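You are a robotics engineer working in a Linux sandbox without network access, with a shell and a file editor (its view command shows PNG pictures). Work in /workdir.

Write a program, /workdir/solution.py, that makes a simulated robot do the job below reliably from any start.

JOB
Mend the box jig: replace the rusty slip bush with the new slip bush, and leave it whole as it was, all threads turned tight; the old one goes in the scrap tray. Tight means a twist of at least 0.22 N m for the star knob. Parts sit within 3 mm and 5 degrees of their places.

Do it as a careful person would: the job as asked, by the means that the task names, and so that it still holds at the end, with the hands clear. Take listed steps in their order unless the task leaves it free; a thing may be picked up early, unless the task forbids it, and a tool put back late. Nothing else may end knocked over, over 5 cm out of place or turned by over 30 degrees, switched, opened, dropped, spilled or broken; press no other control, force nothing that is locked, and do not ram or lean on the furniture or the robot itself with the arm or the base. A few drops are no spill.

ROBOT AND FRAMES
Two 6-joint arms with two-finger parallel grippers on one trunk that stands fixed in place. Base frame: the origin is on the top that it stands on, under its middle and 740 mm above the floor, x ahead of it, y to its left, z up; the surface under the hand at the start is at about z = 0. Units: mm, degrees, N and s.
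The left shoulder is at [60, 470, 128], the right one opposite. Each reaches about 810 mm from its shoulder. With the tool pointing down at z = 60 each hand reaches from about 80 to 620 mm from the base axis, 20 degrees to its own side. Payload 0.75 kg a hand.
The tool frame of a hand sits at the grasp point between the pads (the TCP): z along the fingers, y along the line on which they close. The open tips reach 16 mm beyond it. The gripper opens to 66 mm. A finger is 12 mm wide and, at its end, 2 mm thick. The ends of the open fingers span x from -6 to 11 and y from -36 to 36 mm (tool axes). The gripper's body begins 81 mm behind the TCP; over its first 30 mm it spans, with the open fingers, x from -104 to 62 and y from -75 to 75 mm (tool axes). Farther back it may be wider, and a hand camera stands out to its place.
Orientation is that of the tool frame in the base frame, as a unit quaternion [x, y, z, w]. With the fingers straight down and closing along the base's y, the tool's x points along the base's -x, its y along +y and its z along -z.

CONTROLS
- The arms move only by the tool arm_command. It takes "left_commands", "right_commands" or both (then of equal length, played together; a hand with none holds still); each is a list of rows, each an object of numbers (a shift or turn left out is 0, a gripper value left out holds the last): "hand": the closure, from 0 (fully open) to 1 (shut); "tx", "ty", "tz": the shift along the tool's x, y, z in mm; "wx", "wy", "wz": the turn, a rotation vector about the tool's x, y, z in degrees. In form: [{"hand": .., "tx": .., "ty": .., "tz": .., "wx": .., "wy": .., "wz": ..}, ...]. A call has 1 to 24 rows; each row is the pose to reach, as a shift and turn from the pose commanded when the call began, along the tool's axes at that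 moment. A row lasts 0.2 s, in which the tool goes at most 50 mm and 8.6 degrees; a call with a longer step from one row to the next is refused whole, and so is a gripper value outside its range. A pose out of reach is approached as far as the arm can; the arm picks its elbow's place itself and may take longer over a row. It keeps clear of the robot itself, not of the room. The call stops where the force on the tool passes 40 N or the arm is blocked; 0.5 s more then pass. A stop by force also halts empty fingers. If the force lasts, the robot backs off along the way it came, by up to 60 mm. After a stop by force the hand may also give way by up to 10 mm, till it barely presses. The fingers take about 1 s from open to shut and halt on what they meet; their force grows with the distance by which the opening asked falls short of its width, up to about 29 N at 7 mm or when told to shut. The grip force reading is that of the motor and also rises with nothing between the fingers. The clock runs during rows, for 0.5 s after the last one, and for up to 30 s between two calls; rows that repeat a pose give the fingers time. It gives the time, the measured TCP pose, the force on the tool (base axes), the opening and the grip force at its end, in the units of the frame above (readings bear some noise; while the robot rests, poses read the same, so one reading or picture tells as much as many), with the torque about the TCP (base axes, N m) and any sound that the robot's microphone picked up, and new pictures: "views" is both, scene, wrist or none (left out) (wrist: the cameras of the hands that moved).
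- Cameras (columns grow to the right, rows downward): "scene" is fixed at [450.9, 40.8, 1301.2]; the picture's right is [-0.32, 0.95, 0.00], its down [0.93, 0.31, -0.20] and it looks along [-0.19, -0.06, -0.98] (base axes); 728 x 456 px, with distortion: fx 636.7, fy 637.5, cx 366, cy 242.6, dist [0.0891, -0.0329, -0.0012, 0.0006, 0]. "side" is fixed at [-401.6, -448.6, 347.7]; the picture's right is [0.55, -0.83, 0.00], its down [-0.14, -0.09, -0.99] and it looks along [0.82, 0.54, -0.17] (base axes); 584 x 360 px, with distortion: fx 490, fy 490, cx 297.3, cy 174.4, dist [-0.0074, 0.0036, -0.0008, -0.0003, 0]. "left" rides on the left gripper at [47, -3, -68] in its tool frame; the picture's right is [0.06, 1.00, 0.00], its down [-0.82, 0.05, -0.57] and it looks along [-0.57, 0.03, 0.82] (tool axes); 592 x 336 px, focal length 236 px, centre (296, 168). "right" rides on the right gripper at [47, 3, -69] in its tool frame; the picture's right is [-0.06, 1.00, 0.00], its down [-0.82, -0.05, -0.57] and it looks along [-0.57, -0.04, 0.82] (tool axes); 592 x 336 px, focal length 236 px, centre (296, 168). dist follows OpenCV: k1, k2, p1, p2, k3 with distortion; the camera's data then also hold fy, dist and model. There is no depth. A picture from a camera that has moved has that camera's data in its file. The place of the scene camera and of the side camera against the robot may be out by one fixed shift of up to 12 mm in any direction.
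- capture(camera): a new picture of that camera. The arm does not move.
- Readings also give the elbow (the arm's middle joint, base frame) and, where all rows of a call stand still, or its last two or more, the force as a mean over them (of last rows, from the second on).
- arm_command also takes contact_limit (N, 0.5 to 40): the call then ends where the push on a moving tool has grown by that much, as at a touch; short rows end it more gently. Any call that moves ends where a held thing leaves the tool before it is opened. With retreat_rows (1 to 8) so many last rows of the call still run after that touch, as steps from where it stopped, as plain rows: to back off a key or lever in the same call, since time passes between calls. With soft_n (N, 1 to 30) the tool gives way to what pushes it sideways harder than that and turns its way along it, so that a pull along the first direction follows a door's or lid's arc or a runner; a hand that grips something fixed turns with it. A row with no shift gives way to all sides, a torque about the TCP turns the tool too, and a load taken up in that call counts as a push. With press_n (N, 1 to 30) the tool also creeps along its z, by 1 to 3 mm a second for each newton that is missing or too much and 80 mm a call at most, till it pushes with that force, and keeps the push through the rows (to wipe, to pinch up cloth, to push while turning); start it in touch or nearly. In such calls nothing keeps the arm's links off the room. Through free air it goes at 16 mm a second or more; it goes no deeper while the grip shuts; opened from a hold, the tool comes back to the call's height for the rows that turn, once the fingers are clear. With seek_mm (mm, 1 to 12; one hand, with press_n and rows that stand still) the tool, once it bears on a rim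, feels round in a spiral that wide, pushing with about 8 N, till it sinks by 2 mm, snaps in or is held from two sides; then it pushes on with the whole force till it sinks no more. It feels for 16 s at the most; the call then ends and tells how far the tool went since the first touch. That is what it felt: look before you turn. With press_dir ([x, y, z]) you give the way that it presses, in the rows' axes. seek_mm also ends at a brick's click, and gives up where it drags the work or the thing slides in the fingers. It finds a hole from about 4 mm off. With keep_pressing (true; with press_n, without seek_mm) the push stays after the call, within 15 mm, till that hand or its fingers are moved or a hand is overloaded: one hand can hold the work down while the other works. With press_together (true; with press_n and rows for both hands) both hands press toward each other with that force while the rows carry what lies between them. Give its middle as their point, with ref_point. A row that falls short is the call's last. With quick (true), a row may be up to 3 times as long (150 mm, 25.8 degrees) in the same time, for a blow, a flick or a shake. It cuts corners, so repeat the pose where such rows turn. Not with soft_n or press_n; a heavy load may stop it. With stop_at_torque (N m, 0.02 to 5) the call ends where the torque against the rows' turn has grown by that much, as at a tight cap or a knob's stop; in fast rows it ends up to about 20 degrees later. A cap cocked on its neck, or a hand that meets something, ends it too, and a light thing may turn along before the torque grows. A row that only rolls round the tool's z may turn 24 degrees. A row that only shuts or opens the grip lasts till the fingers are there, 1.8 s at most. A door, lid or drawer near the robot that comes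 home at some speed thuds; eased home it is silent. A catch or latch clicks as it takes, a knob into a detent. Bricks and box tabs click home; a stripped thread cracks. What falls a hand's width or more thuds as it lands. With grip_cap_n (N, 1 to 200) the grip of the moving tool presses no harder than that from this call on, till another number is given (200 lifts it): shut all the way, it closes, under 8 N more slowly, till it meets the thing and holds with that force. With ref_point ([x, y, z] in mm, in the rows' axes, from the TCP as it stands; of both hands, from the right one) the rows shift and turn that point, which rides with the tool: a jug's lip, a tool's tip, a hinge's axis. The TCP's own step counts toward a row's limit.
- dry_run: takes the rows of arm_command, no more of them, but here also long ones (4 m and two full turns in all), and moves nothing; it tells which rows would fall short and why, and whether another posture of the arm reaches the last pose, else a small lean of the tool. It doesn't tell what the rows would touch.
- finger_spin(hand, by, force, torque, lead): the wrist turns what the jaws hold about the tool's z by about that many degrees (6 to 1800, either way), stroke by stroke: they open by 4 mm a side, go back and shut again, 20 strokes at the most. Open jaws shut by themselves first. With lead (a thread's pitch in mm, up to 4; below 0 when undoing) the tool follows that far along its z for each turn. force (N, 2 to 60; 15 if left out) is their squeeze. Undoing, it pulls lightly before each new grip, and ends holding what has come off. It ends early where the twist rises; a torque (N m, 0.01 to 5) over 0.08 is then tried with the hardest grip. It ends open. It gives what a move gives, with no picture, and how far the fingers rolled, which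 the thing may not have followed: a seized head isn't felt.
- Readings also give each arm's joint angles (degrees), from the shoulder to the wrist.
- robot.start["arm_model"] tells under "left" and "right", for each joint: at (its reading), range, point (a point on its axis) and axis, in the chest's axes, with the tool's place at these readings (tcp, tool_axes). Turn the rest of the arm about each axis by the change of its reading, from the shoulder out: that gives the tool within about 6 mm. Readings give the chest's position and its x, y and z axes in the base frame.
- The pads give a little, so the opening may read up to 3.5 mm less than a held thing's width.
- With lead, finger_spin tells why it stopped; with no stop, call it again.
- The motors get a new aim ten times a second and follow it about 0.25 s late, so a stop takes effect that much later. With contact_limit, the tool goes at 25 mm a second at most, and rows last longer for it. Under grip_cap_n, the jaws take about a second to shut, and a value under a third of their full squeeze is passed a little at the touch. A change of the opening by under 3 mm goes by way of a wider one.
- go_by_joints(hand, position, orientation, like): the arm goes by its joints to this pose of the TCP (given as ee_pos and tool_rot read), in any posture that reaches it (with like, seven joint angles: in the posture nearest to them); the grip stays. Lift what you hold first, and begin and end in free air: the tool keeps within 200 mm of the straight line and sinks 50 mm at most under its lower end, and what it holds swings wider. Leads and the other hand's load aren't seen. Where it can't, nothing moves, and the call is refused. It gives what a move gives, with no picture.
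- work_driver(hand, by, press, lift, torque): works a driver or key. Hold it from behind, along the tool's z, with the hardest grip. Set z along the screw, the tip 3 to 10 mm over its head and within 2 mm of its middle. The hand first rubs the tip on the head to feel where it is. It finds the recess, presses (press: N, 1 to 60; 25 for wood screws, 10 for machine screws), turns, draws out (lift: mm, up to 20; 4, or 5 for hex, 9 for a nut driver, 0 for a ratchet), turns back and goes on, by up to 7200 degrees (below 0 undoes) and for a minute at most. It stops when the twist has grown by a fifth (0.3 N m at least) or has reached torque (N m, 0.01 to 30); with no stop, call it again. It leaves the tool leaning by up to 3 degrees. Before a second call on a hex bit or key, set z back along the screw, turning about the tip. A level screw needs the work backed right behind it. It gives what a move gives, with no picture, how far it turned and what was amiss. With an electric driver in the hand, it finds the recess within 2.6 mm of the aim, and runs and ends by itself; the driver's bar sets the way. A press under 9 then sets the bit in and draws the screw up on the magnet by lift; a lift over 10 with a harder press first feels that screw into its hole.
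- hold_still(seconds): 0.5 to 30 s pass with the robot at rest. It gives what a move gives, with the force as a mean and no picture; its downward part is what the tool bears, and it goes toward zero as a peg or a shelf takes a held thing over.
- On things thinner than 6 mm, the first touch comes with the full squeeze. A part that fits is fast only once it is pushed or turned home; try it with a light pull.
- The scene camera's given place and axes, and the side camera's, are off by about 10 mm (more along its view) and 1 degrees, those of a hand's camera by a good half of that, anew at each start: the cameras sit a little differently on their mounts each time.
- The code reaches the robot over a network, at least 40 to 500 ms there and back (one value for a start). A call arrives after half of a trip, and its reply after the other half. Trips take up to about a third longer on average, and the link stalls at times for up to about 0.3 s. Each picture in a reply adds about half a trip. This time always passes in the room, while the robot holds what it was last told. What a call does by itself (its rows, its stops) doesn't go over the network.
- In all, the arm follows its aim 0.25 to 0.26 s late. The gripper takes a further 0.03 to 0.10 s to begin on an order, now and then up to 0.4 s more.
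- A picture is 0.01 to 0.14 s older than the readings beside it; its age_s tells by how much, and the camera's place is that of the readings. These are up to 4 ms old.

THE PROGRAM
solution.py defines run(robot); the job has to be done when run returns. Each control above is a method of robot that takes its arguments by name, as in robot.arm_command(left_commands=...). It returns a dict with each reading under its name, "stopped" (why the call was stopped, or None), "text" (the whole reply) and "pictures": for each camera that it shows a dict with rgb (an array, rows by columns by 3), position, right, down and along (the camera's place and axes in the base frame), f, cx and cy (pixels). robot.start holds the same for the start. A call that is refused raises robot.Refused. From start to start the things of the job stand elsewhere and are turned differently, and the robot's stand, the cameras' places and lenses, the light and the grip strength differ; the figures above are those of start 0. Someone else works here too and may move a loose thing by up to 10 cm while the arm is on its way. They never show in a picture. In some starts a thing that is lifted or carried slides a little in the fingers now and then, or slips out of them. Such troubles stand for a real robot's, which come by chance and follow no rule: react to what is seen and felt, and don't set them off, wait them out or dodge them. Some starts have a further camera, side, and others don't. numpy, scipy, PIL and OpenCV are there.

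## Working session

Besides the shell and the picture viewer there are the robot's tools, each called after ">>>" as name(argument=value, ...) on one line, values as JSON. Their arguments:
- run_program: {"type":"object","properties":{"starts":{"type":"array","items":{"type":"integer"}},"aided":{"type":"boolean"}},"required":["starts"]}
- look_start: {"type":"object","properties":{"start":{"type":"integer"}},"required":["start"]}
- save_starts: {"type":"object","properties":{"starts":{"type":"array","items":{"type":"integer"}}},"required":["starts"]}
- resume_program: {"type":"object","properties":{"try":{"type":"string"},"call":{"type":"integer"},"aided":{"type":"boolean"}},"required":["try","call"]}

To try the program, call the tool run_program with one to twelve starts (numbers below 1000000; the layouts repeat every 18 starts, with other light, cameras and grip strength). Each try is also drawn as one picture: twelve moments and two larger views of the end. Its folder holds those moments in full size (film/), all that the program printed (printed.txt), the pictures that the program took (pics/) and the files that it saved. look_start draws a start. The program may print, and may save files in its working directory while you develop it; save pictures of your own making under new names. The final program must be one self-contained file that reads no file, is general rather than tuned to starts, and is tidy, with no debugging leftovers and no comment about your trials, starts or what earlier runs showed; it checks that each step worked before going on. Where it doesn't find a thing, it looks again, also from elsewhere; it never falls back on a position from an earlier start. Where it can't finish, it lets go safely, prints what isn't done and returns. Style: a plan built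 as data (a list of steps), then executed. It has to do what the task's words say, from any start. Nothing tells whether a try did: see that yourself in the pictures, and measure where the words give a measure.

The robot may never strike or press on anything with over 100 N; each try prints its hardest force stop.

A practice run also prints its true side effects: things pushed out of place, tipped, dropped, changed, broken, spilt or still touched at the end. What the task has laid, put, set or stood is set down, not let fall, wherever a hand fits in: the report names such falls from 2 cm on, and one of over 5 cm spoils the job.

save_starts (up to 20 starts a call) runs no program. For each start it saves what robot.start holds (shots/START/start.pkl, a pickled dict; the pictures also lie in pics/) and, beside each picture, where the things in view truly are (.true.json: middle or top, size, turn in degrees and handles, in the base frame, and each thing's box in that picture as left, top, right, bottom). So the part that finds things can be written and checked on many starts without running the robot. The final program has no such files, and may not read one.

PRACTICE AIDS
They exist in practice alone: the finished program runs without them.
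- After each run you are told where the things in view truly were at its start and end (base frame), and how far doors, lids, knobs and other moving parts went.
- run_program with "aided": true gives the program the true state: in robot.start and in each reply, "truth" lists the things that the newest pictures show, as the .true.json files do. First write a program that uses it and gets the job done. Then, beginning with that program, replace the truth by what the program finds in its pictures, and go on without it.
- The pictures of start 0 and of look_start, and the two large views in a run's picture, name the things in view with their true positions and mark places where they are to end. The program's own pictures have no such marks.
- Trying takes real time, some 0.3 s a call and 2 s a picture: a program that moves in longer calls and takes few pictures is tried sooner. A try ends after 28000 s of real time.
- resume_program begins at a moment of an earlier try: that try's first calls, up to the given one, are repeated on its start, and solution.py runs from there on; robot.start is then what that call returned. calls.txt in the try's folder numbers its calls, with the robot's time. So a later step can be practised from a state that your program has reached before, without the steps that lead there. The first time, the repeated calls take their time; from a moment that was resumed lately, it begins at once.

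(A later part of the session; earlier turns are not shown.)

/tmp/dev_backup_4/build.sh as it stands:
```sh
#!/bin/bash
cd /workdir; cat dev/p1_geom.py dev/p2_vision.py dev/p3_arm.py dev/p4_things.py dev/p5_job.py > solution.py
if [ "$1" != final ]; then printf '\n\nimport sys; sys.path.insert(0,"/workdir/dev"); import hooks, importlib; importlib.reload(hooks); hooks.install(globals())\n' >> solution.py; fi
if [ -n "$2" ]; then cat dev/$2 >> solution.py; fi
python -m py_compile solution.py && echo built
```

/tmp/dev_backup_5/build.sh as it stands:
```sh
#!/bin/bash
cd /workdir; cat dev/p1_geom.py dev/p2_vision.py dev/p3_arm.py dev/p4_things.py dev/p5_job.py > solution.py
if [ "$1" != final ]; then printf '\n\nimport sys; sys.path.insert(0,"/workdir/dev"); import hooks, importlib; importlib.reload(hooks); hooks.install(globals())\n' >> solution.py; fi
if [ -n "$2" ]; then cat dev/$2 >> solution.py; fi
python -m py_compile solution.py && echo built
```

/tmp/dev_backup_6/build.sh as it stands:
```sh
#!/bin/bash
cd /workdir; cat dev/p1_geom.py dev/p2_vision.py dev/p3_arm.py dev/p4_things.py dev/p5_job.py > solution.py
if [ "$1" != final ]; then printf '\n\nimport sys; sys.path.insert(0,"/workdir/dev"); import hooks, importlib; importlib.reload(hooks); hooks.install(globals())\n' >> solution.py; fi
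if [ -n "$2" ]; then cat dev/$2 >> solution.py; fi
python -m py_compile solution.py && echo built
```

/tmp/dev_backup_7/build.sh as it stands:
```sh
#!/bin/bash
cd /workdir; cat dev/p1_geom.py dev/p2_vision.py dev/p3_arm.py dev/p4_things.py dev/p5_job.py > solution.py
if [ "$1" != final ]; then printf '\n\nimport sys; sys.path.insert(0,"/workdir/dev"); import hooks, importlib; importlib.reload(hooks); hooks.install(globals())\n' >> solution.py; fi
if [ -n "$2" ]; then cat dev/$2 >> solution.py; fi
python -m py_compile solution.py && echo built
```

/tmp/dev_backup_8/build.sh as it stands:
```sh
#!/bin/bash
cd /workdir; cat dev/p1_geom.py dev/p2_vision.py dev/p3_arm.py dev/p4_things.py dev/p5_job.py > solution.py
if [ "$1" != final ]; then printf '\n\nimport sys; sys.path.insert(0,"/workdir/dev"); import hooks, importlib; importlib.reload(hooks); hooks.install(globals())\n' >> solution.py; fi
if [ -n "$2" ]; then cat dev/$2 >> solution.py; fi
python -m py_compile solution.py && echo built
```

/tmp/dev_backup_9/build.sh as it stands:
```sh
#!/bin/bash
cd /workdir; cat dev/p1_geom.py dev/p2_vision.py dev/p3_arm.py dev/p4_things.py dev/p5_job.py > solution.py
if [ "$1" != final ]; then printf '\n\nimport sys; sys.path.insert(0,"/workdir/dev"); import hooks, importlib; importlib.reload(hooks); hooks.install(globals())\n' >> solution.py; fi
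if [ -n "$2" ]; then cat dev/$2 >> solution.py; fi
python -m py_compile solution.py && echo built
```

>>> run_program(starts=[3026,3027,3028,3029,3030,3031,3032,3033,3034,3035,3036,3037])

```text
start 3026: the program ran to its end; ended at 577 s after 254 calls; force stops 0; side effects: none; picture: runs/053_start3026/film.png
truly, at the start (base frame, mm): slip bush middle [222.0, 2.0, 62.0], turned -90.0 degrees; slip bush middle [222.0, -38.0, 62.0], turned -90.0 degrees; new slip bush middle [215.0, -360.0, 18.0], turned 78.0 degrees; slip bush middle [222.0, -142.0, 62.0], turned -90.0 degrees; keeper bar middle [222.0, -70.0, 85.0], turned -90.0 degrees; star knob middle [222.0, -70.0, 102.0], turned -90.0 degrees; rusty slip bush middle [222.0, -102.0, 62.0], turned -90.0 degrees; scrap tray top [192.0, 200.0, 4.0], turned -90.0 degrees; leaflet middle [433.0, -165.0, 133.0], turned -75.0 degrees; dust cap middle [328.0, 585.0, 9.0], turned 0.0 degrees; dust cap middle [266.0, 585.0, 9.0], turned 0.0 degrees; dust cap middle [204.0, 585.0, 9.0], turned 0.0 degrees; cream clamp block middle [323.0, 694.0, 8.0], turned -90.0 degrees; dust cap middle [142.0, 585.0, 9.0], turned 0.0 degrees; brown clamp block middle [323.0, 748.0, 12.0], turned -90.0 degrees; cream clamp block middle [157.0, 694.0, 8.0], turned -90.0 degrees
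truly, at the end (base frame, mm): slip bush middle [222.0, 2.0, 62.0], turned -90.0 degrees; slip bush middle [222.0, -38.0, 62.0], turned -90.0 degrees; new slip bush middle [222.0, -102.0, 62.0], turned 97.0 degrees; slip bush middle [222.0, -142.0, 62.0], turned -90.0 degrees; keeper bar middle [222.0, -70.0, 85.0], turned -90.0 degrees; star knob middle [222.0, -70.0, 102.0], turned 31.0 degrees; rusty slip bush middle [195.0, 194.0, 22.0], turned -78.0 degrees; scrap tray top [192.0, 200.0, 4.0], turned -90.0 degrees; dust cap middle [328.0, 585.0, 9.0], turned 0.0 degrees; dust cap middle [266.0, 585.0, 9.0], turned 0.0 degrees; dust cap middle [204.0, 585.0, 9.0], turned 0.0 degrees; cream clamp block middle [323.0, 694.0, 8.0], turned -90.0 degrees; dust cap middle [142.0, 585.0, 9.0], turned 0.0 degrees; brown clamp block middle [323.0, 748.0, 12.0], turned -90.0 degrees; cream clamp block middle [157.0, 694.0, 8.0], turned -90.0 degrees; leaflet middle [433.0, -165.0, 133.0], turned -75.0 degrees
Trying to fit the new bush: the new slip bush has slipped out of the fingers.
The jig is mended.

start 3027: the program ran to its end; ended at 544 s after 259 calls; force stops 0; side effects: none; picture: runs/053_start3027/film.png
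truly, at the start (base frame, mm): slip bush middle [322.0, -48.0, 62.0], turned -90.0 degrees; slip bush middle [322.0, -88.0, 62.0], turned -90.0 degrees; new slip bush middle [303.0, -440.0, 12.0], turned 1.0 degrees; slip bush middle [322.0, -192.0, 62.0], turned -90.0 degrees; keeper bar middle [322.0, -120.0, 85.0], turned -90.0 degrees; star knob middle [322.0, -120.0, 102.0], turned -90.0 degrees; rusty slip bush middle [322.0, -152.0, 62.0], turned -90.0 degrees; scrap tray top [292.0, 150.0, 4.0], turned -90.0 degrees; scrap tray middle [292.0, 150.0, 18.0], turned -90.0 degrees; leaflet middle [514.0, -20.0, 133.0], turned -84.0 degrees
truly, at the end (base frame, mm): slip bush middle [322.0, -48.0, 62.0], turned -90.0 degrees; slip bush middle [322.0, -88.0, 62.0], turned -90.0 degrees; new slip bush middle [322.0, -152.0, 62.0], turned -15.0 degrees; slip bush middle [322.0, -192.0, 62.0], turned -90.0 degrees; keeper bar middle [321.0, -120.0, 85.0], turned -90.0 degrees; star knob middle [322.0, -120.0, 102.0], turned 36.0 degrees; rusty slip bush middle [294.0, 155.0, 22.0], turned -150.0 degrees; scrap tray top [292.0, 150.0, 4.0], turned -90.0 degrees; dust cap middle [304.0, 535.0, 9.0], turned 0.0 degrees; dust cap middle [366.0, 535.0, 9.0], turned 0.0 degrees; dust cap middle [242.0, 535.0, 9.0], turned 0.0 degrees; dust cap middle [428.0, 535.0, 9.0], turned 0.0 degrees; cream clamp block middle [257.0, 644.0, 8.0], turned -90.0 degrees; cream clamp block middle [423.0, 644.0, 8.0], turned -90.0 degrees; brown clamp block middle [257.0, 698.0, 12.0], turned -90.0 degrees; brown clamp block middle [423.0, 698.0, 12.0], turned -90.0 degrees
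The jig is mended.

start 3028: the program ran to its end; ended at 586 s after 288 calls; force stops 0; side effects: none; picture: runs/053_start3028/film.png
truly, at the start (base frame, mm): slip bush middle [322.0, 52.0, 62.0], turned -90.0 degrees; slip bush middle [322.0, 12.0, 62.0], turned -90.0 degrees; new slip bush middle [212.0, -228.0, 18.0], turned 19.0 degrees; slip bush middle [322.0, -92.0, 62.0], turned -90.0 degrees; keeper bar middle [322.0, -20.0, 85.0], turned -90.0 degrees; star knob middle [322.0, -20.0, 102.0], turned -90.0 degrees; rusty slip bush middle [322.0, -52.0, 62.0], turned -90.0 degrees; scrap tray top [292.0, 250.0, 4.0], turned -90.0 degrees; scrap tray middle [292.0, 250.0, 18.0], turned -90.0 degrees; leaflet middle [535.0, 26.0, 133.0], turned -75.0 degrees
truly, at the end (base frame, mm): slip bush middle [322.0, 52.0, 62.0], turned -90.0 degrees; slip bush middle [322.0, 12.0, 62.0], turned -90.0 degrees; new slip bush middle [322.0, -52.0, 62.0], turned -126.0 degrees; slip bush middle [322.0, -92.0, 62.0], turned -90.0 degrees; keeper bar middle [322.0, -20.0, 85.0], turned -90.0 degrees; star knob middle [322.0, -20.0, 102.0], turned 30.0 degrees; rusty slip bush middle [294.0, 248.0, 22.0], turned -60.0 degrees; scrap tray top [292.0, 250.0, 4.0], turned -90.0 degrees; scrap tray middle [292.0, 250.0, 18.0], turned -90.0 degrees
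Trying to find the new bush: a move fell short (out of reach).
The jig is mended.

start 3029: the program ran to its end; ended at 508 s after 251 calls; force stops 0; side effects: none; picture: runs/053_start3029/film.png
truly, at the start (base frame, mm): slip bush middle [272.0, 2.0, 62.0], turned -90.0 degrees; slip bush middle [272.0, -38.0, 62.0], turned -90.0 degrees; new slip bush middle [285.0, -215.0, 18.0], turned 98.0 degrees; slip bush middle [272.0, -142.0, 62.0], turned -90.0 degrees; keeper bar middle [272.0, -70.0, 85.0], turned -90.0 degrees; star knob middle [272.0, -70.0, 102.0], turned -90.0 degrees; rusty slip bush middle [272.0, -102.0, 62.0], turned -90.0 degrees; scrap tray top [242.0, 200.0, 4.0], turned -90.0 degrees; leaflet middle [526.0, -80.0, 133.0], turned -91.0 degrees; scrap tray middle [242.0, 200.0, 18.0], turned -90.0 degrees
truly, at the end (base frame, mm): slip bush middle [272.0, 2.0, 62.0], turned -90.0 degrees; slip bush middle [272.0, -38.0, 62.0], turned -90.0 degrees; new slip bush middle [272.0, -102.0, 62.0], turned 71.0 degrees; slip bush middle [272.0, -142.0, 62.0], turned -90.0 degrees; keeper bar middle [272.0, -71.0, 85.0], turned -90.0 degrees; star knob middle [272.0, -70.0, 102.0], turned 179.0 degrees; rusty slip bush middle [242.0, 208.0, 22.0], turned -149.0 degrees; scrap tray top [242.0, 200.0, 4.0], turned -90.0 degrees; dust cap middle [316.0, 585.0, 9.0], turned 0.0 degrees; dust cap middle [378.0, 585.0, 9.0], turned 0.0 degrees; dust cap middle [254.0, 585.0, 9.0], turned 0.0 degrees; dust cap middle [192.0, 585.0, 9.0], turned 0.0 degrees; cream clamp block middle [373.0, 694.0, 8.0], turned -90.0 degrees; cream clamp block middle [207.0, 694.0, 8.0], turned -90.0 degrees; brown clamp block middle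 [373.0, 748.0, 12.0], turned -90.0 degrees; brown clamp block middle [207.0, 748.0, 12.0], turned -90.0 degrees
The jig is mended.

start 3030: the program ran to its end; ended at 636 s after 305 calls; force stops 0; side effects: none; picture: runs/053_start3030/film.png
truly, at the start (base frame, mm): slip bush middle [322.0, 102.0, 62.0], turned -90.0 degrees; slip bush middle [322.0, 62.0, 62.0], turned -90.0 degrees; new slip bush middle [278.0, -141.0, 18.0], turned -56.0 degrees; slip bush middle [322.0, -42.0, 62.0], turned -90.0 degrees; keeper bar middle [322.0, 30.0, 85.0], turned -90.0 degrees; star knob middle [322.0, 30.0, 102.0], turned -90.0 degrees; rusty slip bush middle [322.0, -2.0, 62.0], turned -90.0 degrees; scrap tray top [292.0, 300.0, 4.0], turned -90.0 degrees; scrap tray middle [292.0, 300.0, 18.0], turned -90.0 degrees; leaflet middle [569.0, 12.0, 133.0], turned -92.0 degrees
truly, at the end (base frame, mm): slip bush middle [322.0, 102.0, 62.0], turned -90.0 degrees; slip bush middle [322.0, 62.0, 62.0], turned -90.0 degrees; new slip bush middle [322.0, -2.0, 62.0], turned 156.0 degrees; slip bush middle [322.0, -42.0, 62.0], turned -90.0 degrees; keeper bar middle [322.0, 29.0, 85.0], turned -90.0 degrees; star knob middle [322.0, 30.0, 102.0], turned 105.0 degrees; rusty slip bush middle [291.0, 309.0, 22.0], turned -58.0 degrees; scrap tray top [293.0, 300.0, 4.0], turned -90.0 degrees; dust cap middle [304.0, 685.0, 9.0], turned 0.0 degrees; dust cap middle [366.0, 685.0, 9.0], turned 0.0 degrees; dust cap middle [242.0, 685.0, 9.0], turned 0.0 degrees; scrap tray middle [293.0, 300.0, 18.0], turned -90.0 degrees; dust cap middle [428.0, 685.0, 9.0], turned 0.0 degrees; cream clamp block middle [257.0, 794.0, 8.0], turned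 -90.0 degrees; cream clamp block middle [423.0, 794.0, 8.0], turned -90.0 degrees
Trying to undo the star knob: the star knob has slipped out of the fingers.
Trying to put the keeper bar back: the keeper bar has slipped out of the fingers.
The jig is mended.

start 3031: the program ran to its end; ended at 681 s after 295 calls; force stops 0; side effects: none; picture: runs/053_start3031/film.png
truly, at the start (base frame, mm): slip bush middle [222.0, 2.0, 62.0], turned -90.0 degrees; slip bush middle [222.0, -38.0, 62.0], turned -90.0 degrees; new slip bush middle [153.0, -177.0, 18.0], turned -126.0 degrees; slip bush middle [222.0, -142.0, 62.0], turned -90.0 degrees; keeper bar middle [222.0, -70.0, 85.0], turned -90.0 degrees; star knob middle [222.0, -70.0, 102.0], turned -90.0 degrees; rusty slip bush middle [222.0, -102.0, 62.0], turned -90.0 degrees; scrap tray top [192.0, 200.0, 4.0], turned -90.0 degrees; leaflet middle [440.0, -29.0, 133.0], turned -106.0 degrees; scrap tray middle [192.0, 200.0, 18.0], turned -90.0 degrees
truly, at the end (base frame, mm): slip bush middle [222.0, 2.0, 62.0], turned -90.0 degrees; slip bush middle [222.0, -38.0, 62.0], turned -90.0 degrees; new slip bush middle [222.0, -102.0, 62.0], turned -138.0 degrees; slip bush middle [222.0, -142.0, 62.0], turned -90.0 degrees; keeper bar middle [223.0, -70.0, 85.0], turned -90.0 degrees; star knob middle [222.0, -70.0, 102.0], turned -42.0 degrees; rusty slip bush middle [196.0, 195.0, 22.0], turned -93.0 degrees; scrap tray top [192.0, 201.0, 4.0], turned -90.0 degrees; dust cap middle [328.0, 585.0, 9.0], turned 0.0 degrees; dust cap middle [266.0, 585.0, 9.0], turned 0.0 degrees; dust cap middle [204.0, 585.0, 9.0], turned 0.0 degrees; cream clamp block middle [323.0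, 694.0, 8.0], turned -90.0 degrees; dust cap middle [142.0, 585.0, 9.0], turned 0.0 degrees; brown clamp block middle [323.0, 748.0, 12.0], turned -90.0 degrees; cream clamp block middle [157.0, 694.0, 8.0], turned -90.0 degrees; brown clamp block middle [157.0, 748.0, 12.0], turned -90.0 degrees
Trying to put the rusty bush in the scrap tray: the rusty bush is not in the tray.
Trying to put the keeper bar back: the keeper bar has slipped out of the fingers.
The jig is mended.

start 3032: the program ran to its end; ended at 608 s after 261 calls; force stops 0; side effects: none; picture: runs/053_start3032/film.png
truly, at the start (base frame, mm): slip bush middle [222.0, 52.0, 62.0], turned -90.0 degrees; slip bush middle [222.0, 12.0, 62.0], turned -90.0 degrees; new slip bush middle [151.0, -139.0, 18.0], turned -33.0 degrees; slip bush middle [222.0, -92.0, 62.0], turned -90.0 degrees; keeper bar middle [222.0, -20.0, 85.0], turned -90.0 degrees; star knob middle [222.0, -20.0, 102.0], turned -90.0 degrees; rusty slip bush middle [222.0, -52.0, 62.0], turned -90.0 degrees; scrap tray top [192.0, 250.0, 4.0], turned -90.0 degrees; leaflet middle [424.0, 15.0, 133.0], turned -92.0 degrees; scrap tray middle [192.0, 250.0, 18.0], turned -90.0 degrees
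truly, at the end (base frame, mm): slip bush middle [222.0, 52.0, 62.0], turned -90.0 degrees; slip bush middle [222.0, 12.0, 62.0], turned -90.0 degrees; new slip bush middle [222.0, -52.0, 62.0], turned 35.0 degrees; slip bush middle [222.0, -92.0, 62.0], turned -90.0 degrees; keeper bar middle [223.0, -20.0, 85.0], turned -90.0 degrees; star knob middle [222.0, -20.0, 102.0], turned -127.0 degrees; rusty slip bush middle [191.0, 247.0, 22.0], turned -74.0 degrees; scrap tray top [192.0, 250.0, 4.0], turned -90.0 degrees; dust cap middle [328.0, 635.0, 9.0], turned 0.0 degrees; dust cap middle [266.0, 635.0, 9.0], turned 0.0 degrees; dust cap middle [204.0, 635.0, 9.0], turned 0.0 degrees; dust cap middle [142.0, 635.0, 9.0], turned 0.0 degrees; cream clamp block middle [323.0, 744.0, 8.0], turned -90.0 degrees; brown clamp block middle [323.0, 798.0, 12.0], turned -90.0 degrees; scrap tray middle [192.0, 250.0, 18.0], turned -90.0 degrees; cream clamp block middle [157.0, 744.0, 8.0], turned -90.0 degrees
The jig is mended.

start 3033: the program ran to its end; ended at 531 s after 254 calls; force stops 0; side effects: none; picture: runs/053_start3033/film.png
truly, at the start (base frame, mm): slip bush middle [172.0, 52.0, 62.0], turned -90.0 degrees; slip bush middle [172.0, 12.0, 62.0], turned -90.0 degrees; new slip bush middle [123.0, -164.0, 18.0], turned -71.0 degrees; slip bush middle [172.0, -92.0, 62.0], turned -90.0 degrees; keeper bar middle [172.0, -20.0, 85.0], turned -90.0 degrees; star knob middle [172.0, -20.0, 102.0], turned -90.0 degrees; rusty slip bush middle [172.0, -52.0, 62.0], turned -90.0 degrees; scrap tray top [142.0, 250.0, 4.0], turned -90.0 degrees; leaflet middle [388.0, -158.0, 133.0], turned -79.0 degrees; scrap tray middle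 [142.0, 250.0, 18.0], turned -90.0 degrees
truly, at the end (base frame, mm): slip bush middle [172.0, 52.0, 62.0], turned -90.0 degrees; slip bush middle [172.0, 12.0, 62.0], turned -90.0 degrees; new slip bush middle [172.0, -52.0, 62.0], turned -80.0 degrees; slip bush middle [172.0, -92.0, 62.0], turned -90.0 degrees; keeper bar middle [171.0, -21.0, 85.0], turned -90.0 degrees; star knob middle [172.0, -20.0, 102.0], turned -39.0 degrees; rusty slip bush middle [142.0, 248.0, 22.0], turned -76.0 degrees; scrap tray top [142.0, 250.0, 4.0], turned -90.0 degrees; dust cap middle [278.0, 635.0, 9.0], turned 0.0 degrees; dust cap middle [216.0, 635.0, 9.0], turned 0.0 degrees; dust cap middle [154.0, 635.0, 9.0], turned 0.0 degrees; cream clamp block middle [273.0, 744.0, 8.0], turned -90.0 degrees; leaflet middle [388.0, -158.0, 133.0], turned -79.0 degrees; brown clamp block middle [273.0, 798.0, 12.0], turned -90.0 degrees; cream clamp block middle [107.0, 744.0, 8.0], turned -90.0 degrees; scrap tray middle [142.0, 250.0, 18.0], turned -90.0 degrees
The jig is mended.

start 3034: the program ran to its end; ended at 513 s after 241 calls; force stops 0; side effects: none; picture: runs/053_start3034/film.png
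truly, at the start (base frame, mm): slip bush middle [322.0, 52.0, 62.0], turned -90.0 degrees; slip bush middle [322.0, 12.0, 62.0], turned -90.0 degrees; new slip bush middle [156.0, -207.0, 18.0], turned 101.0 degrees; slip bush middle [322.0, -92.0, 62.0], turned -90.0 degrees; keeper bar middle [322.0, -20.0, 85.0], turned -90.0 degrees; star knob middle [322.0, -20.0, 102.0], turned -90.0 degrees; rusty slip bush middle [322.0, -52.0, 62.0], turned -90.0 degrees; scrap tray top [292.0, 250.0, 4.0], turned -90.0 degrees; scrap tray middle [292.0, 250.0, 18.0], turned -90.0 degrees; leaflet middle [570.0, -104.0, 133.0], turned -97.0 degrees
truly, at the end (base frame, mm): slip bush middle [322.0, 52.0, 62.0], turned -90.0 degrees; slip bush middle [322.0, 12.0, 62.0], turned -90.0 degrees; new slip bush middle [322.0, -52.0, 62.0], turned 94.0 degrees; slip bush middle [322.0, -92.0, 62.0], turned -90.0 degrees; keeper bar middle [322.0, -20.0, 85.0], turned -90.0 degrees; star knob middle [322.0, -20.0, 102.0], turned 178.0 degrees; rusty slip bush middle [293.0, 248.0, 22.0], turned -60.0 degrees; scrap tray top [292.0, 250.0, 4.0], turned -90.0 degrees; dust cap middle [304.0, 635.0, 9.0], turned 0.0 degrees; dust cap middle [242.0, 635.0, 9.0], turned 0.0 degrees; dust cap middle [366.0, 635.0, 9.0], turned 0.0 degrees; dust cap middle [428.0, 635.0, 9.0], turned 0.0 degrees; scrap tray middle [292.0, 250.0, 18.0], turned -90.0 degrees; cream clamp block middle [257.0, 744.0, 8.0], turned -90.0 degrees; cream clamp block middle [423.0, 744.0, 8.0], turned -90.0 degrees; brown clamp block middle [257.0, 798.0, 12.0], turned -90.0 degrees
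The jig is mended.

start 3035: the program ran to its end; ended at 521 s after 238 calls; force stops 0; side effects: none; picture: runs/053_start3035/film.png
truly, at the start (base frame, mm): slip bush middle [322.0, 2.0, 62.0], turned -90.0 degrees; slip bush middle [322.0, -38.0, 62.0], turned -90.0 degrees; new slip bush middle [169.0, -103.0, 18.0], turned -125.0 degrees; slip bush middle [322.0, -142.0, 62.0], turned -90.0 degrees; keeper bar middle [322.0, -70.0, 85.0], turned -90.0 degrees; star knob middle [322.0, -70.0, 102.0], turned -90.0 degrees; rusty slip bush middle [322.0, -102.0, 62.0], turned -90.0 degrees; scrap tray top [292.0, 200.0, 4.0], turned -90.0 degrees; scrap tray middle [292.0, 200.0, 18.0], turned -90.0 degrees; leaflet middle [533.0, -85.0, 133.0], turned -83.0 degrees
truly, at the end (base frame, mm): slip bush middle [322.0, 2.0, 62.0], turned -90.0 degrees; slip bush middle [322.0, -38.0, 62.0], turned -90.0 degrees; new slip bush middle [322.0, -102.0, 62.0], turned -145.0 degrees; slip bush middle [322.0, -142.0, 62.0], turned -90.0 degrees; keeper bar middle [322.0, -69.0, 85.0], turned -90.0 degrees; star knob middle [322.0, -70.0, 102.0], turned 177.0 degrees; rusty slip bush middle [295.0, 205.0, 22.0], turned -147.0 degrees; scrap tray top [292.0, 200.0, 4.0], turned -90.0 degrees; dust cap middle [304.0, 585.0, 9.0], turned 0.0 degrees; dust cap middle [366.0, 585.0, 9.0], turned 0.0 degrees; dust cap middle [242.0, 585.0, 9.0], turned 0.0 degrees; dust cap middle [428.0, 585.0, 9.0], turned 0.0 degrees; scrap tray middle [292.0, 200.0, 18.0], turned -90.0 degrees
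The jig is mended.

start 3036: the program ran to its end; ended at 507 s after 257 calls; force stops 0; side effects: none; picture: runs/053_start3036/film.png
truly, at the start (base frame, mm): slip bush middle [322.0, -48.0, 62.0], turned -90.0 degrees; slip bush middle [322.0, -88.0, 62.0], turned -90.0 degrees; new slip bush middle [411.0, -108.0, 18.0], turned 159.0 degrees; slip bush middle [322.0, -192.0, 62.0], turned -90.0 degrees; keeper bar middle [322.0, -120.0, 85.0], turned -90.0 degrees; star knob middle [322.0, -120.0, 102.0], turned -90.0 degrees; rusty slip bush middle [322.0, -152.0, 62.0], turned -90.0 degrees; scrap tray top [292.0, 150.0, 4.0], turned -90.0 degrees; scrap tray middle [292.0, 150.0, 18.0], turned -90.0 degrees; leaflet middle [566.0, -139.0, 133.0], turned -92.0 degrees
truly, at the end (base frame, mm): slip bush middle [322.0, -48.0, 62.0], turned -90.0 degrees; slip bush middle [322.0, -88.0, 62.0], turned -90.0 degrees; new slip bush middle [322.0, -152.0, 62.0], turned 139.0 degrees; slip bush middle [322.0, -192.0, 62.0], turned -90.0 degrees; keeper bar middle [322.0, -120.0, 85.0], turned -90.0 degrees; star knob middle [322.0, -120.0, 102.0], turned 31.0 degrees; rusty slip bush middle [278.0, 185.0, 22.0], turned -102.0 degrees; scrap tray top [293.0, 155.0, 4.0], turned -90.0 degrees; dust cap middle [304.0, 535.0, 9.0], turned 0.0 degrees; dust cap middle [366.0, 535.0, 9.0], turned 0.0 degrees; dust cap middle [242.0, 535.0, 9.0], turned 0.0 degrees; dust cap middle [428.0, 535.0, 9.0], turned 0.0 degrees; cream clamp block middle [423.0, 644.0, 8.0], turned -90.0 degrees; scrap tray middle [293.0, 155.0, 18.0], turned -90.0 degrees
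Trying to set the keeper bar aside: the keeper bar has slipped out of the fingers.
The jig is mended.

start 3037: the program ran to its end; ended at 596 s after 251 calls; force stops 0; side effects: none; picture: runs/053_start3037/film.png
truly, at the start (base frame, mm): slip bush middle [222.0, 52.0, 62.0], turned -90.0 degrees; slip bush middle [222.0, 12.0, 62.0], turned -90.0 degrees; new slip bush middle [315.0, -90.0, 18.0], turned 22.0 degrees; slip bush middle [222.0, -92.0, 62.0], turned -90.0 degrees; keeper bar middle [222.0, -20.0, 85.0], turned -90.0 degrees; star knob middle [222.0, -20.0, 102.0], turned -90.0 degrees; rusty slip bush middle [222.0, -52.0, 62.0], turned -90.0 degrees; scrap tray top [192.0, 250.0, 4.0], turned -90.0 degrees; leaflet middle [471.0, -26.0, 133.0], turned -86.0 degrees; scrap tray middle [192.0, 250.0, 18.0], turned -90.0 degrees
truly, at the end (base frame, mm): slip bush middle [222.0, 52.0, 62.0], turned -90.0 degrees; slip bush middle [222.0, 12.0, 62.0], turned -90.0 degrees; new slip bush middle [222.0, -52.0, 62.0], turned -99.0 degrees; slip bush middle [222.0, -92.0, 62.0], turned -90.0 degrees; keeper bar middle [223.0, -20.0, 85.0], turned -90.0 degrees; star knob middle [222.0, -20.0, 102.0], turned -39.0 degrees; rusty slip bush middle [191.0, 249.0, 22.0], turned -75.0 degrees; scrap tray top [192.0, 250.0, 4.0], turned -90.0 degrees; scrap tray middle [192.0, 250.0, 18.0], turned -90.0 degrees
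The jig is mended.
```

```bash
cd /workdir && python - <<'E'
import cv2, numpy as np
d='runs/052_start3023/pics/'
names=['182_right','185_right','189_right','193_right','199_right','203_right','328_right','331_right','334_right']
ims=[]
for n in names:
    im=cv2.imread(d+n+'.png'); im=cv2.resize(im,(474,269)); cv2.putText(im,n,(5,15),0,0.5,(0,255,0),1); ims.append(im)
cv2.imwrite('/tmp/m3023.png',np.vstack([np.hstack(ims[i:i+3]) for i in (0,3,6)]))
E
ls runs/053_start3031/pics | grep png | tr '\n' ' '
```

```text
000_left.png 000_right.png 000_scene.png 000_side.png 006_scene.png 007_scene.png 008_right.png 011_right.png 015_right.png 019_right.png 028_right.png 038_right.png 048_right.png 059_right.png 067_right.png 080_right.png 091_right.png 097_right.png 099_right.png 106_right.png 110_right.png 114_right.png 117_right.png 123_right.png 128_right.png 131_right.png 137_right.png 139_right.png 140_right.png 143_right.png 150_right.png 152_right.png 157_left.png 160_left.png 163_left.png 166_left.png 171_left.png 173_left.png 174_left.png 176_left.png 182_left.png 183_left.png 188_right.png 191_right.png 196_right.png 198_right.png 211_right.png 215_right.png 218_right.png 222_right.png 230_right.png 233_right.png 237_right.png 240_right.png 244_right.png 246_right.png 255_right.png 258_right.png 261_right.png 265_right.png 268_right.png 281_right.png 289_right.png 296_right.png 302_right.png 310_right.png 318_right.png 324_right.png 339_right.png 341_scene.png 
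```

View /tmp/m3023.png

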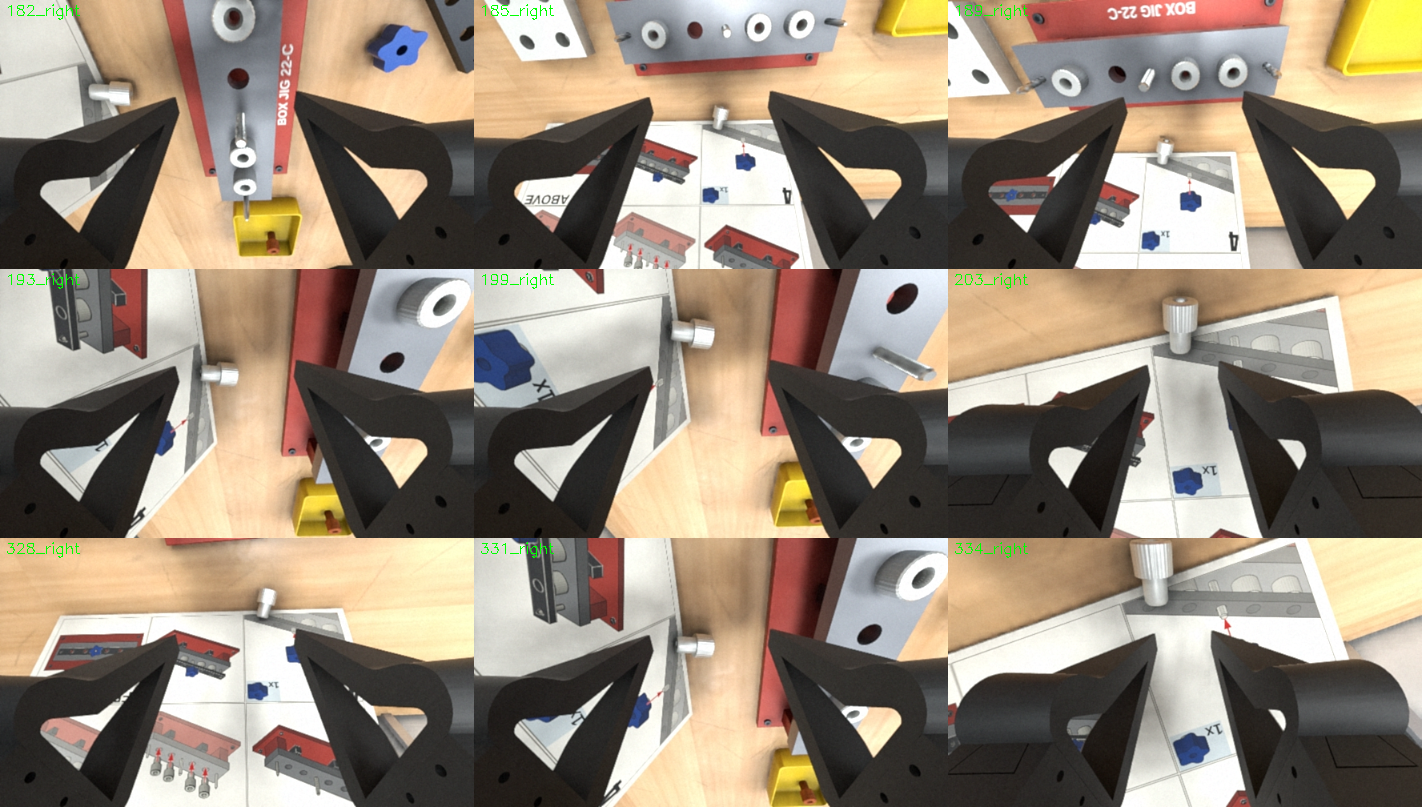

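```bash
cd /workdir && python - <<'E'
import cv2, numpy as np
d='runs/053_start3031/pics/'
names=['166_left','171_left','173_left','174_left','176_left','182_left','183_left','188_right','341_scene']
ims=[]
for n in names:
    im=cv2.imread(d+n+'.png'); im=cv2.resize(im,(474,269)); cv2.putText(im,n,(5,15),0,0.5,(0,255,0),1); ims.append(im)
cv2.imwrite('/tmp/m3031.png',np.vstack([np.hstack(ims[i:i+3]) for i in (0,3,6)]))
E
awk '$1>140 && $1<170' runs/053_start3031/calls.txt | tr '\n' ';'
```

```text
141 307.9 s capture;142 308.7 s capture;143 311.7 s arm_command;144 311.9 s capture;145 314.1 s arm_command;146 316.0 s arm_command;147 317.2 s arm_command;148 318.6 s arm_command;149 320.6 s arm_command;150 320.8 s capture;151 321.5 s capture;152 328.5 s arm_command;153 330.0 s arm_command;154 333.7 s arm_command;155 333.9 s capture;156 335.8 s arm_command;157 337.6 s arm_command;158 337.9 s capture;159 343.7 s arm_command;160 345.2 s arm_command;161 348.4 s arm_command;162 348.6 s capture;163 352.4 s arm_command;164 352.7 s capture;165 354.4 s arm_command;166 355.6 s arm_command;167 357.5 s arm_command;168 365.4 s arm_command;169 366.4 s go_by_joints;
```

View /tmp/m3031.png

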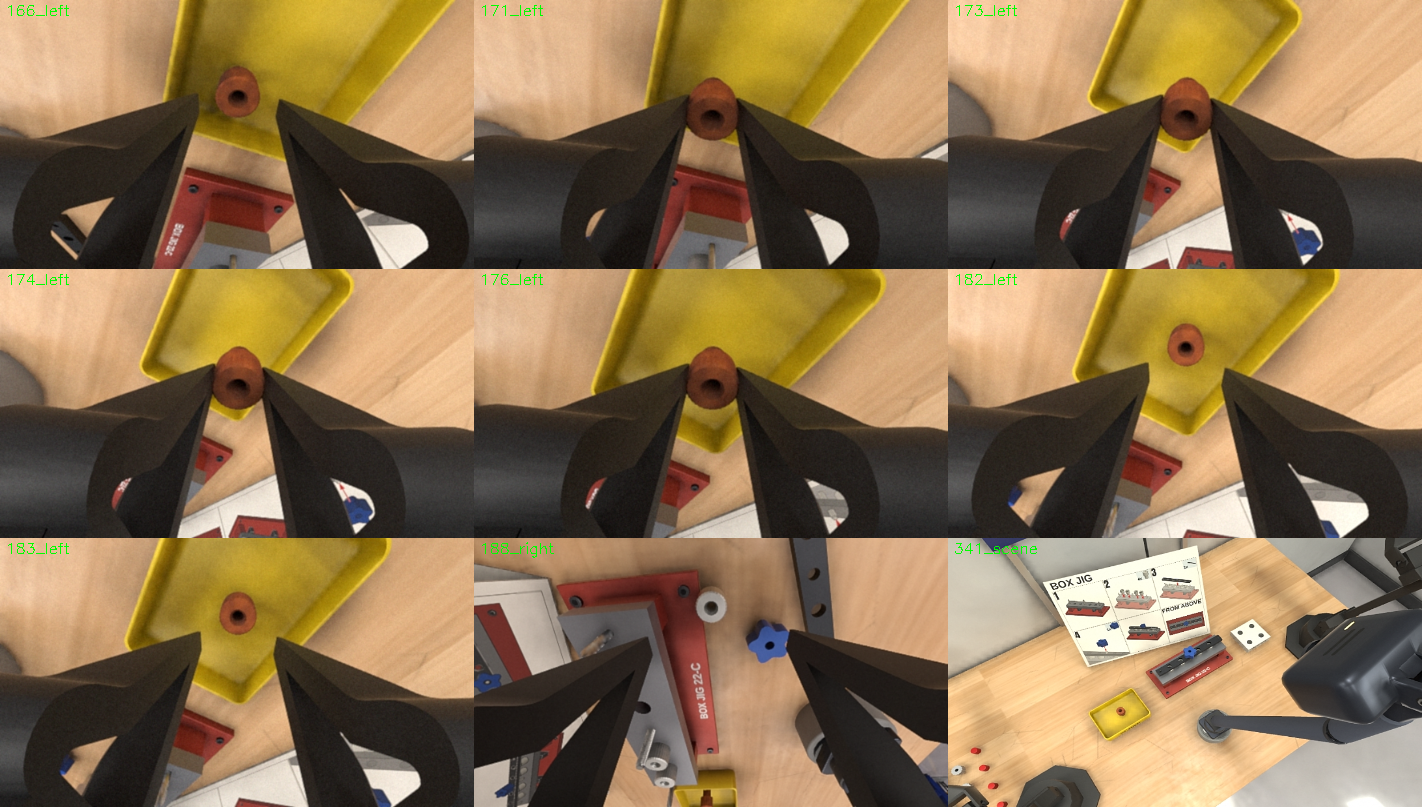

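```bash
cd /workdir && python - <<'E'
import cv2, numpy as np
d='runs/053_start3031/pics/'
names=['007_scene','139_right','140_right','143_right','150_right','152_right']
ims=[]
for n in names:
    im=cv2.imread(d+n+'.png'); im=cv2.resize(im,(474,269)); cv2.putText(im,n,(5,15),0,0.5,(0,255,0),1); ims.append(im)
cv2.imwrite('/tmp/m3031.png',np.vstack([np.hstack(ims[i:i+3]) for i in (0,3)]))
E
cat runs/053_start3031/pics/140_right.json; echo; cat runs/053_start3031/pics/152_right.json; echo; sed -n 1,60p dev/ov.py; ls dev
```

```text
{"position": [177.3, 175.7, 210.5], "right": [0.996, -0.0792, -0.0418], "down": [-0.0715, -0.9842, 0.1622], "along": [-0.0539, -0.1585, -0.9859], "f": 236.5, "cx": 296.0, "cy": 168.0, "age_s": 0.028}
{"position": [175.8, 171.6, 181.4], "right": [0.9956, -0.0826, -0.0434], "down": [-0.0761, -0.988, 0.1345], "along": [-0.054, -0.1307, -0.9899], "f": 236.5, "cx": 296.0, "cy": 168.0, "age_s": 0.03}
# ov.py THING scale cols RUN:i ... : pictures with the hidden mask and the true middle marked
from fake import *
th=things[sys.argv[1]]; sc=float(sys.argv[2]); ims=[]; cache={}
for a in sys.argv[4:]:
    d,i=a.split(':'); d='/workdir/runs/'+d
    if d not in cache: cache[d]=(fake(d),pickle.load(open(d+'/log.pkl','rb')))
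    j,L=cache[d]; e=L[int(i)]; v=at(j,e); im=e['pic']['rgb'][...,::-1].copy()
    cs,_=cv2.findContours(v.hidden,cv2.RETR_LIST,cv2.CHAIN_APPROX_NONE); cv2.drawContours(im,cs,-1,(0,0,255),1)
    im=cv2.resize(im,None,fx=sc,fy=sc,interpolation=cv2.INTER_CUBIC); t=truth(j,e,th)
    if t is not None:
        p=v.project(carry(inverse(v.camera),carry(j.jig,t[0])))
        if np.isfinite(p).all(): cv2.circle(im,tuple((p*sc).astype(int)),2,(0,255,0),-1)
    if th in j.places:
        fr=inverse(v.camera)@j.places[th]; ed=v.visible_edges(th.shape,fr,v.hidden)
        for p in v.project(carry(fr,ed.points)): cv2.circle(im,tuple((p*sc).astype(int)),1,(255,0,255),-1)
    cv2.putText(im,a[-10:],(4,14),0,0.5,(0,255,0),1); ims.append(im)
tile(ims,int(sys.argv[3]),'/tmp/m.png')
__pycache__
after.sh
base0.py
brief.sh
build.sh
c1.py
c2.py
c3.py
c4.py
c5.py
cast0.py
cast1.py
cast2.py
cast3.py
cast4.py
crop_new.py
e1.py
e2.py
e3.py
e4.py
e5.py
e6.py
ed.py
ext.py
ext2.py
fake.py
fing0.py
fing1.py
hooks.py
kin.py
lay.py
m1.py
m2.py
mos.py
ov.py
p1_geom.py
p2_vision.py
p3_arm.py
p4_things.py
p5_job.py
showlog.py
surv.py
t1.py
t10.py
t11.py
t12.py
t13.py
t14.py
t15.py
t16.py
t17.py
t18.py
t19.py
t2.py
t20.py
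t21.py
t22.py
t23.py
t24.py
t25.py
t26.py
t3.py
t4.py
t5.py
t6.py
t7.py
t8.py
t9.py
util.py
w1.py
x1.py
x2.py
x3.py
xdrop.py
xearly.py
xr.py
zoom.py
```

View /tmp/m3031.png

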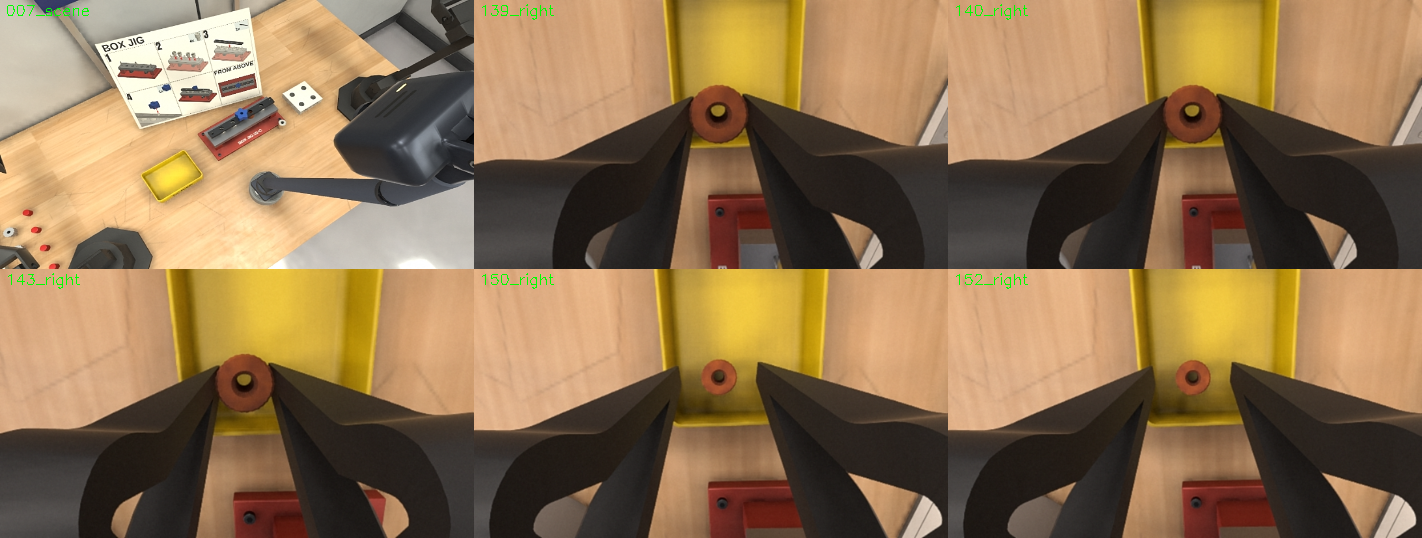

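```bash
cd /workdir && cp solution.py /tmp/final_052.py && dev/build.sh dev
```

```text
built
```

>>> run_program(starts=[3031,3028,3036,3023])

```text
start 3031: the program ran to its end; ended at 585 s after 252 calls; force stops 0; side effects: none; picture: runs/054_start3031/film.png
truly, at the start (base frame, mm): slip bush middle [222.0, 2.0, 62.0], turned -90.0 degrees; slip bush middle [222.0, -38.0, 62.0], turned -90.0 degrees; new slip bush middle [153.0, -177.0, 18.0], turned -126.0 degrees; slip bush middle [222.0, -142.0, 62.0], turned -90.0 degrees; keeper bar middle [222.0, -70.0, 85.0], turned -90.0 degrees; star knob middle [222.0, -70.0, 102.0], turned -90.0 degrees; rusty slip bush middle [222.0, -102.0, 62.0], turned -90.0 degrees; scrap tray top [192.0, 200.0, 4.0], turned -90.0 degrees; leaflet middle [440.0, -29.0, 133.0], turned -106.0 degrees; scrap tray middle [192.0, 200.0, 18.0], turned -90.0 degrees
truly, at the end (base frame, mm): slip bush middle [222.0, 2.0, 62.0], turned -90.0 degrees; slip bush middle [222.0, -38.0, 62.0], turned -90.0 degrees; new slip bush middle [222.0, -102.0, 62.0], turned -91.0 degrees; slip bush middle [222.0, -142.0, 62.0], turned -85.0 degrees; keeper bar middle [222.0, -71.0, 85.0], turned -90.0 degrees; star knob middle [222.0, -70.0, 102.0], turned -56.0 degrees; rusty slip bush middle [178.0, 169.0, 22.0], turned -103.0 degrees; scrap tray top [192.0, 201.0, 4.0], turned -90.0 degrees; dust cap middle [328.0, 585.0, 9.0], turned 0.0 degrees; dust cap middle [266.0, 585.0, 9.0], turned 0.0 degrees; dust cap middle [204.0, 585.0, 9.0], turned 0.0 degrees; cream clamp block middle [323.0, 694.0, 8.0], turned -90.0 degrees; dust cap middle [142.0, 585.0, 9.0], turned 0.0 degrees; brown clamp block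 middle [323.0, 748.0, 12.0], turned -90.0 degrees; cream clamp block middle [157.0, 694.0, 8.0], turned -90.0 degrees; brown clamp block middle [157.0, 748.0, 12.0], turned -90.0 degrees
Trying to set the keeper bar aside: the keeper bar has slipped out of the fingers.
The jig is mended.

start 3028: the program ran to its end; ended at 508 s after 254 calls; force stops 0; side effects: none; picture: runs/054_start3028/film.png
truly, at the start (base frame, mm): slip bush middle [322.0, 52.0, 62.0], turned -90.0 degrees; slip bush middle [322.0, 12.0, 62.0], turned -90.0 degrees; new slip bush middle [212.0, -228.0, 18.0], turned 19.0 degrees; slip bush middle [322.0, -92.0, 62.0], turned -90.0 degrees; keeper bar middle [322.0, -20.0, 85.0], turned -90.0 degrees; star knob middle [322.0, -20.0, 102.0], turned -90.0 degrees; rusty slip bush middle [322.0, -52.0, 62.0], turned -90.0 degrees; scrap tray top [292.0, 250.0, 4.0], turned -90.0 degrees; scrap tray middle [292.0, 250.0, 18.0], turned -90.0 degrees; leaflet middle [535.0, 26.0, 133.0], turned -75.0 degrees
truly, at the end (base frame, mm): slip bush middle [322.0, 52.0, 62.0], turned -90.0 degrees; slip bush middle [322.0, 12.0, 62.0], turned -90.0 degrees; new slip bush middle [322.0, -52.0, 62.0], turned 26.0 degrees; slip bush middle [322.0, -92.0, 62.0], turned -90.0 degrees; keeper bar middle [322.0, -20.0, 85.0], turned -90.0 degrees; star knob middle [322.0, -20.0, 102.0], turned 34.0 degrees; rusty slip bush middle [295.0, 247.0, 22.0], turned -61.0 degrees; scrap tray top [292.0, 250.0, 4.0], turned -90.0 degrees; scrap tray middle [292.0, 250.0, 18.0], turned -90.0 degrees
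The jig is mended.

start 3036: the program ran to its end; ended at 508 s after 255 calls; force stops 0; side effects: none; picture: runs/054_start3036/film.png
truly, at the start (base frame, mm): slip bush middle [322.0, -48.0, 62.0], turned -90.0 degrees; slip bush middle [322.0, -88.0, 62.0], turned -90.0 degrees; new slip bush middle [411.0, -108.0, 18.0], turned 159.0 degrees; slip bush middle [322.0, -192.0, 62.0], turned -90.0 degrees; keeper bar middle [322.0, -120.0, 85.0], turned -90.0 degrees; star knob middle [322.0, -120.0, 102.0], turned -90.0 degrees; rusty slip bush middle [322.0, -152.0, 62.0], turned -90.0 degrees; scrap tray top [292.0, 150.0, 4.0], turned -90.0 degrees; scrap tray middle [292.0, 150.0, 18.0], turned -90.0 degrees; leaflet middle [566.0, -139.0, 133.0], turned -92.0 degrees
truly, at the end (base frame, mm): slip bush middle [322.0, -48.0, 62.0], turned -90.0 degrees; slip bush middle [322.0, -88.0, 62.0], turned -90.0 degrees; new slip bush middle [322.0, -152.0, 62.0], turned 127.0 degrees; slip bush middle [322.0, -192.0, 62.0], turned -90.0 degrees; keeper bar middle [321.0, -121.0, 85.0], turned -90.0 degrees; star knob middle [322.0, -120.0, 102.0], turned 31.0 degrees; rusty slip bush middle [293.0, 154.0, 22.0], turned -150.0 degrees; scrap tray top [292.0, 150.0, 4.0], turned -90.0 degrees; dust cap middle [304.0, 535.0, 9.0], turned 0.0 degrees; dust cap middle [366.0, 535.0, 9.0], turned 0.0 degrees; dust cap middle [242.0, 535.0, 9.0], turned 0.0 degrees; dust cap middle [428.0, 535.0, 9.0], turned 0.0 degrees; cream clamp block middle [423.0, 644.0, 8.0], turned -90.0 degrees; scrap tray middle [292.0, 150.0, 18.0], turned -90.0 degrees
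The jig is mended.

start 3023: the program ran to its end; ended at 480 s after 232 calls; force stops 0; side effects: none; picture: runs/054_start3023/film.png
truly, at the start (base frame, mm): slip bush middle [322.0, -48.0, 62.0], turned -90.0 degrees; slip bush middle [322.0, -88.0, 62.0], turned -90.0 degrees; new slip bush middle [399.0, -104.0, 18.0], turned -27.0 degrees; slip bush middle [322.0, -192.0, 62.0], turned -90.0 degrees; keeper bar middle [322.0, -120.0, 85.0], turned -90.0 degrees; star knob middle [322.0, -120.0, 102.0], turned -90.0 degrees; rusty slip bush middle [322.0, -152.0, 62.0], turned -90.0 degrees; scrap tray top [292.0, 150.0, 4.0], turned -90.0 degrees; scrap tray middle [292.0, 150.0, 18.0], turned -90.0 degrees; leaflet middle [561.0, -231.0, 133.0], turned -92.0 degrees
truly, at the end (base frame, mm): slip bush middle [322.0, -48.0, 62.0], turned -90.0 degrees; slip bush middle [322.0, -88.0, 62.0], turned -90.0 degrees; new slip bush middle [322.0, -152.0, 62.0], turned -9.0 degrees; slip bush middle [322.0, -192.0, 62.0], turned -90.0 degrees; keeper bar middle [322.0, -120.0, 85.0], turned -90.0 degrees; star knob middle [322.0, -120.0, 102.0], turned 104.0 degrees; rusty slip bush middle [278.0, 188.0, 22.0], turned -105.0 degrees; scrap tray top [292.0, 150.0, 4.0], turned -90.0 degrees; dust cap middle [304.0, 535.0, 9.0], turned 0.0 degrees; dust cap middle [366.0, 535.0, 9.0], turned 0.0 degrees; dust cap middle [242.0, 535.0, 9.0], turned 0.0 degrees; dust cap middle [428.0, 535.0, 9.0], turned 0.0 degrees; cream clamp block middle [423.0, 644.0, 8.0], turned -90.0 degrees; brown clamp block middle [423.0, 698.0, 12.0], turned -90.0 degrees; leaflet middle [561.0, -231.0, 133.0], turned -92.0 degrees; scrap tray middle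 [292.0, 150.0, 18.0], turned -90.0 degrees
The jig is mended.
```

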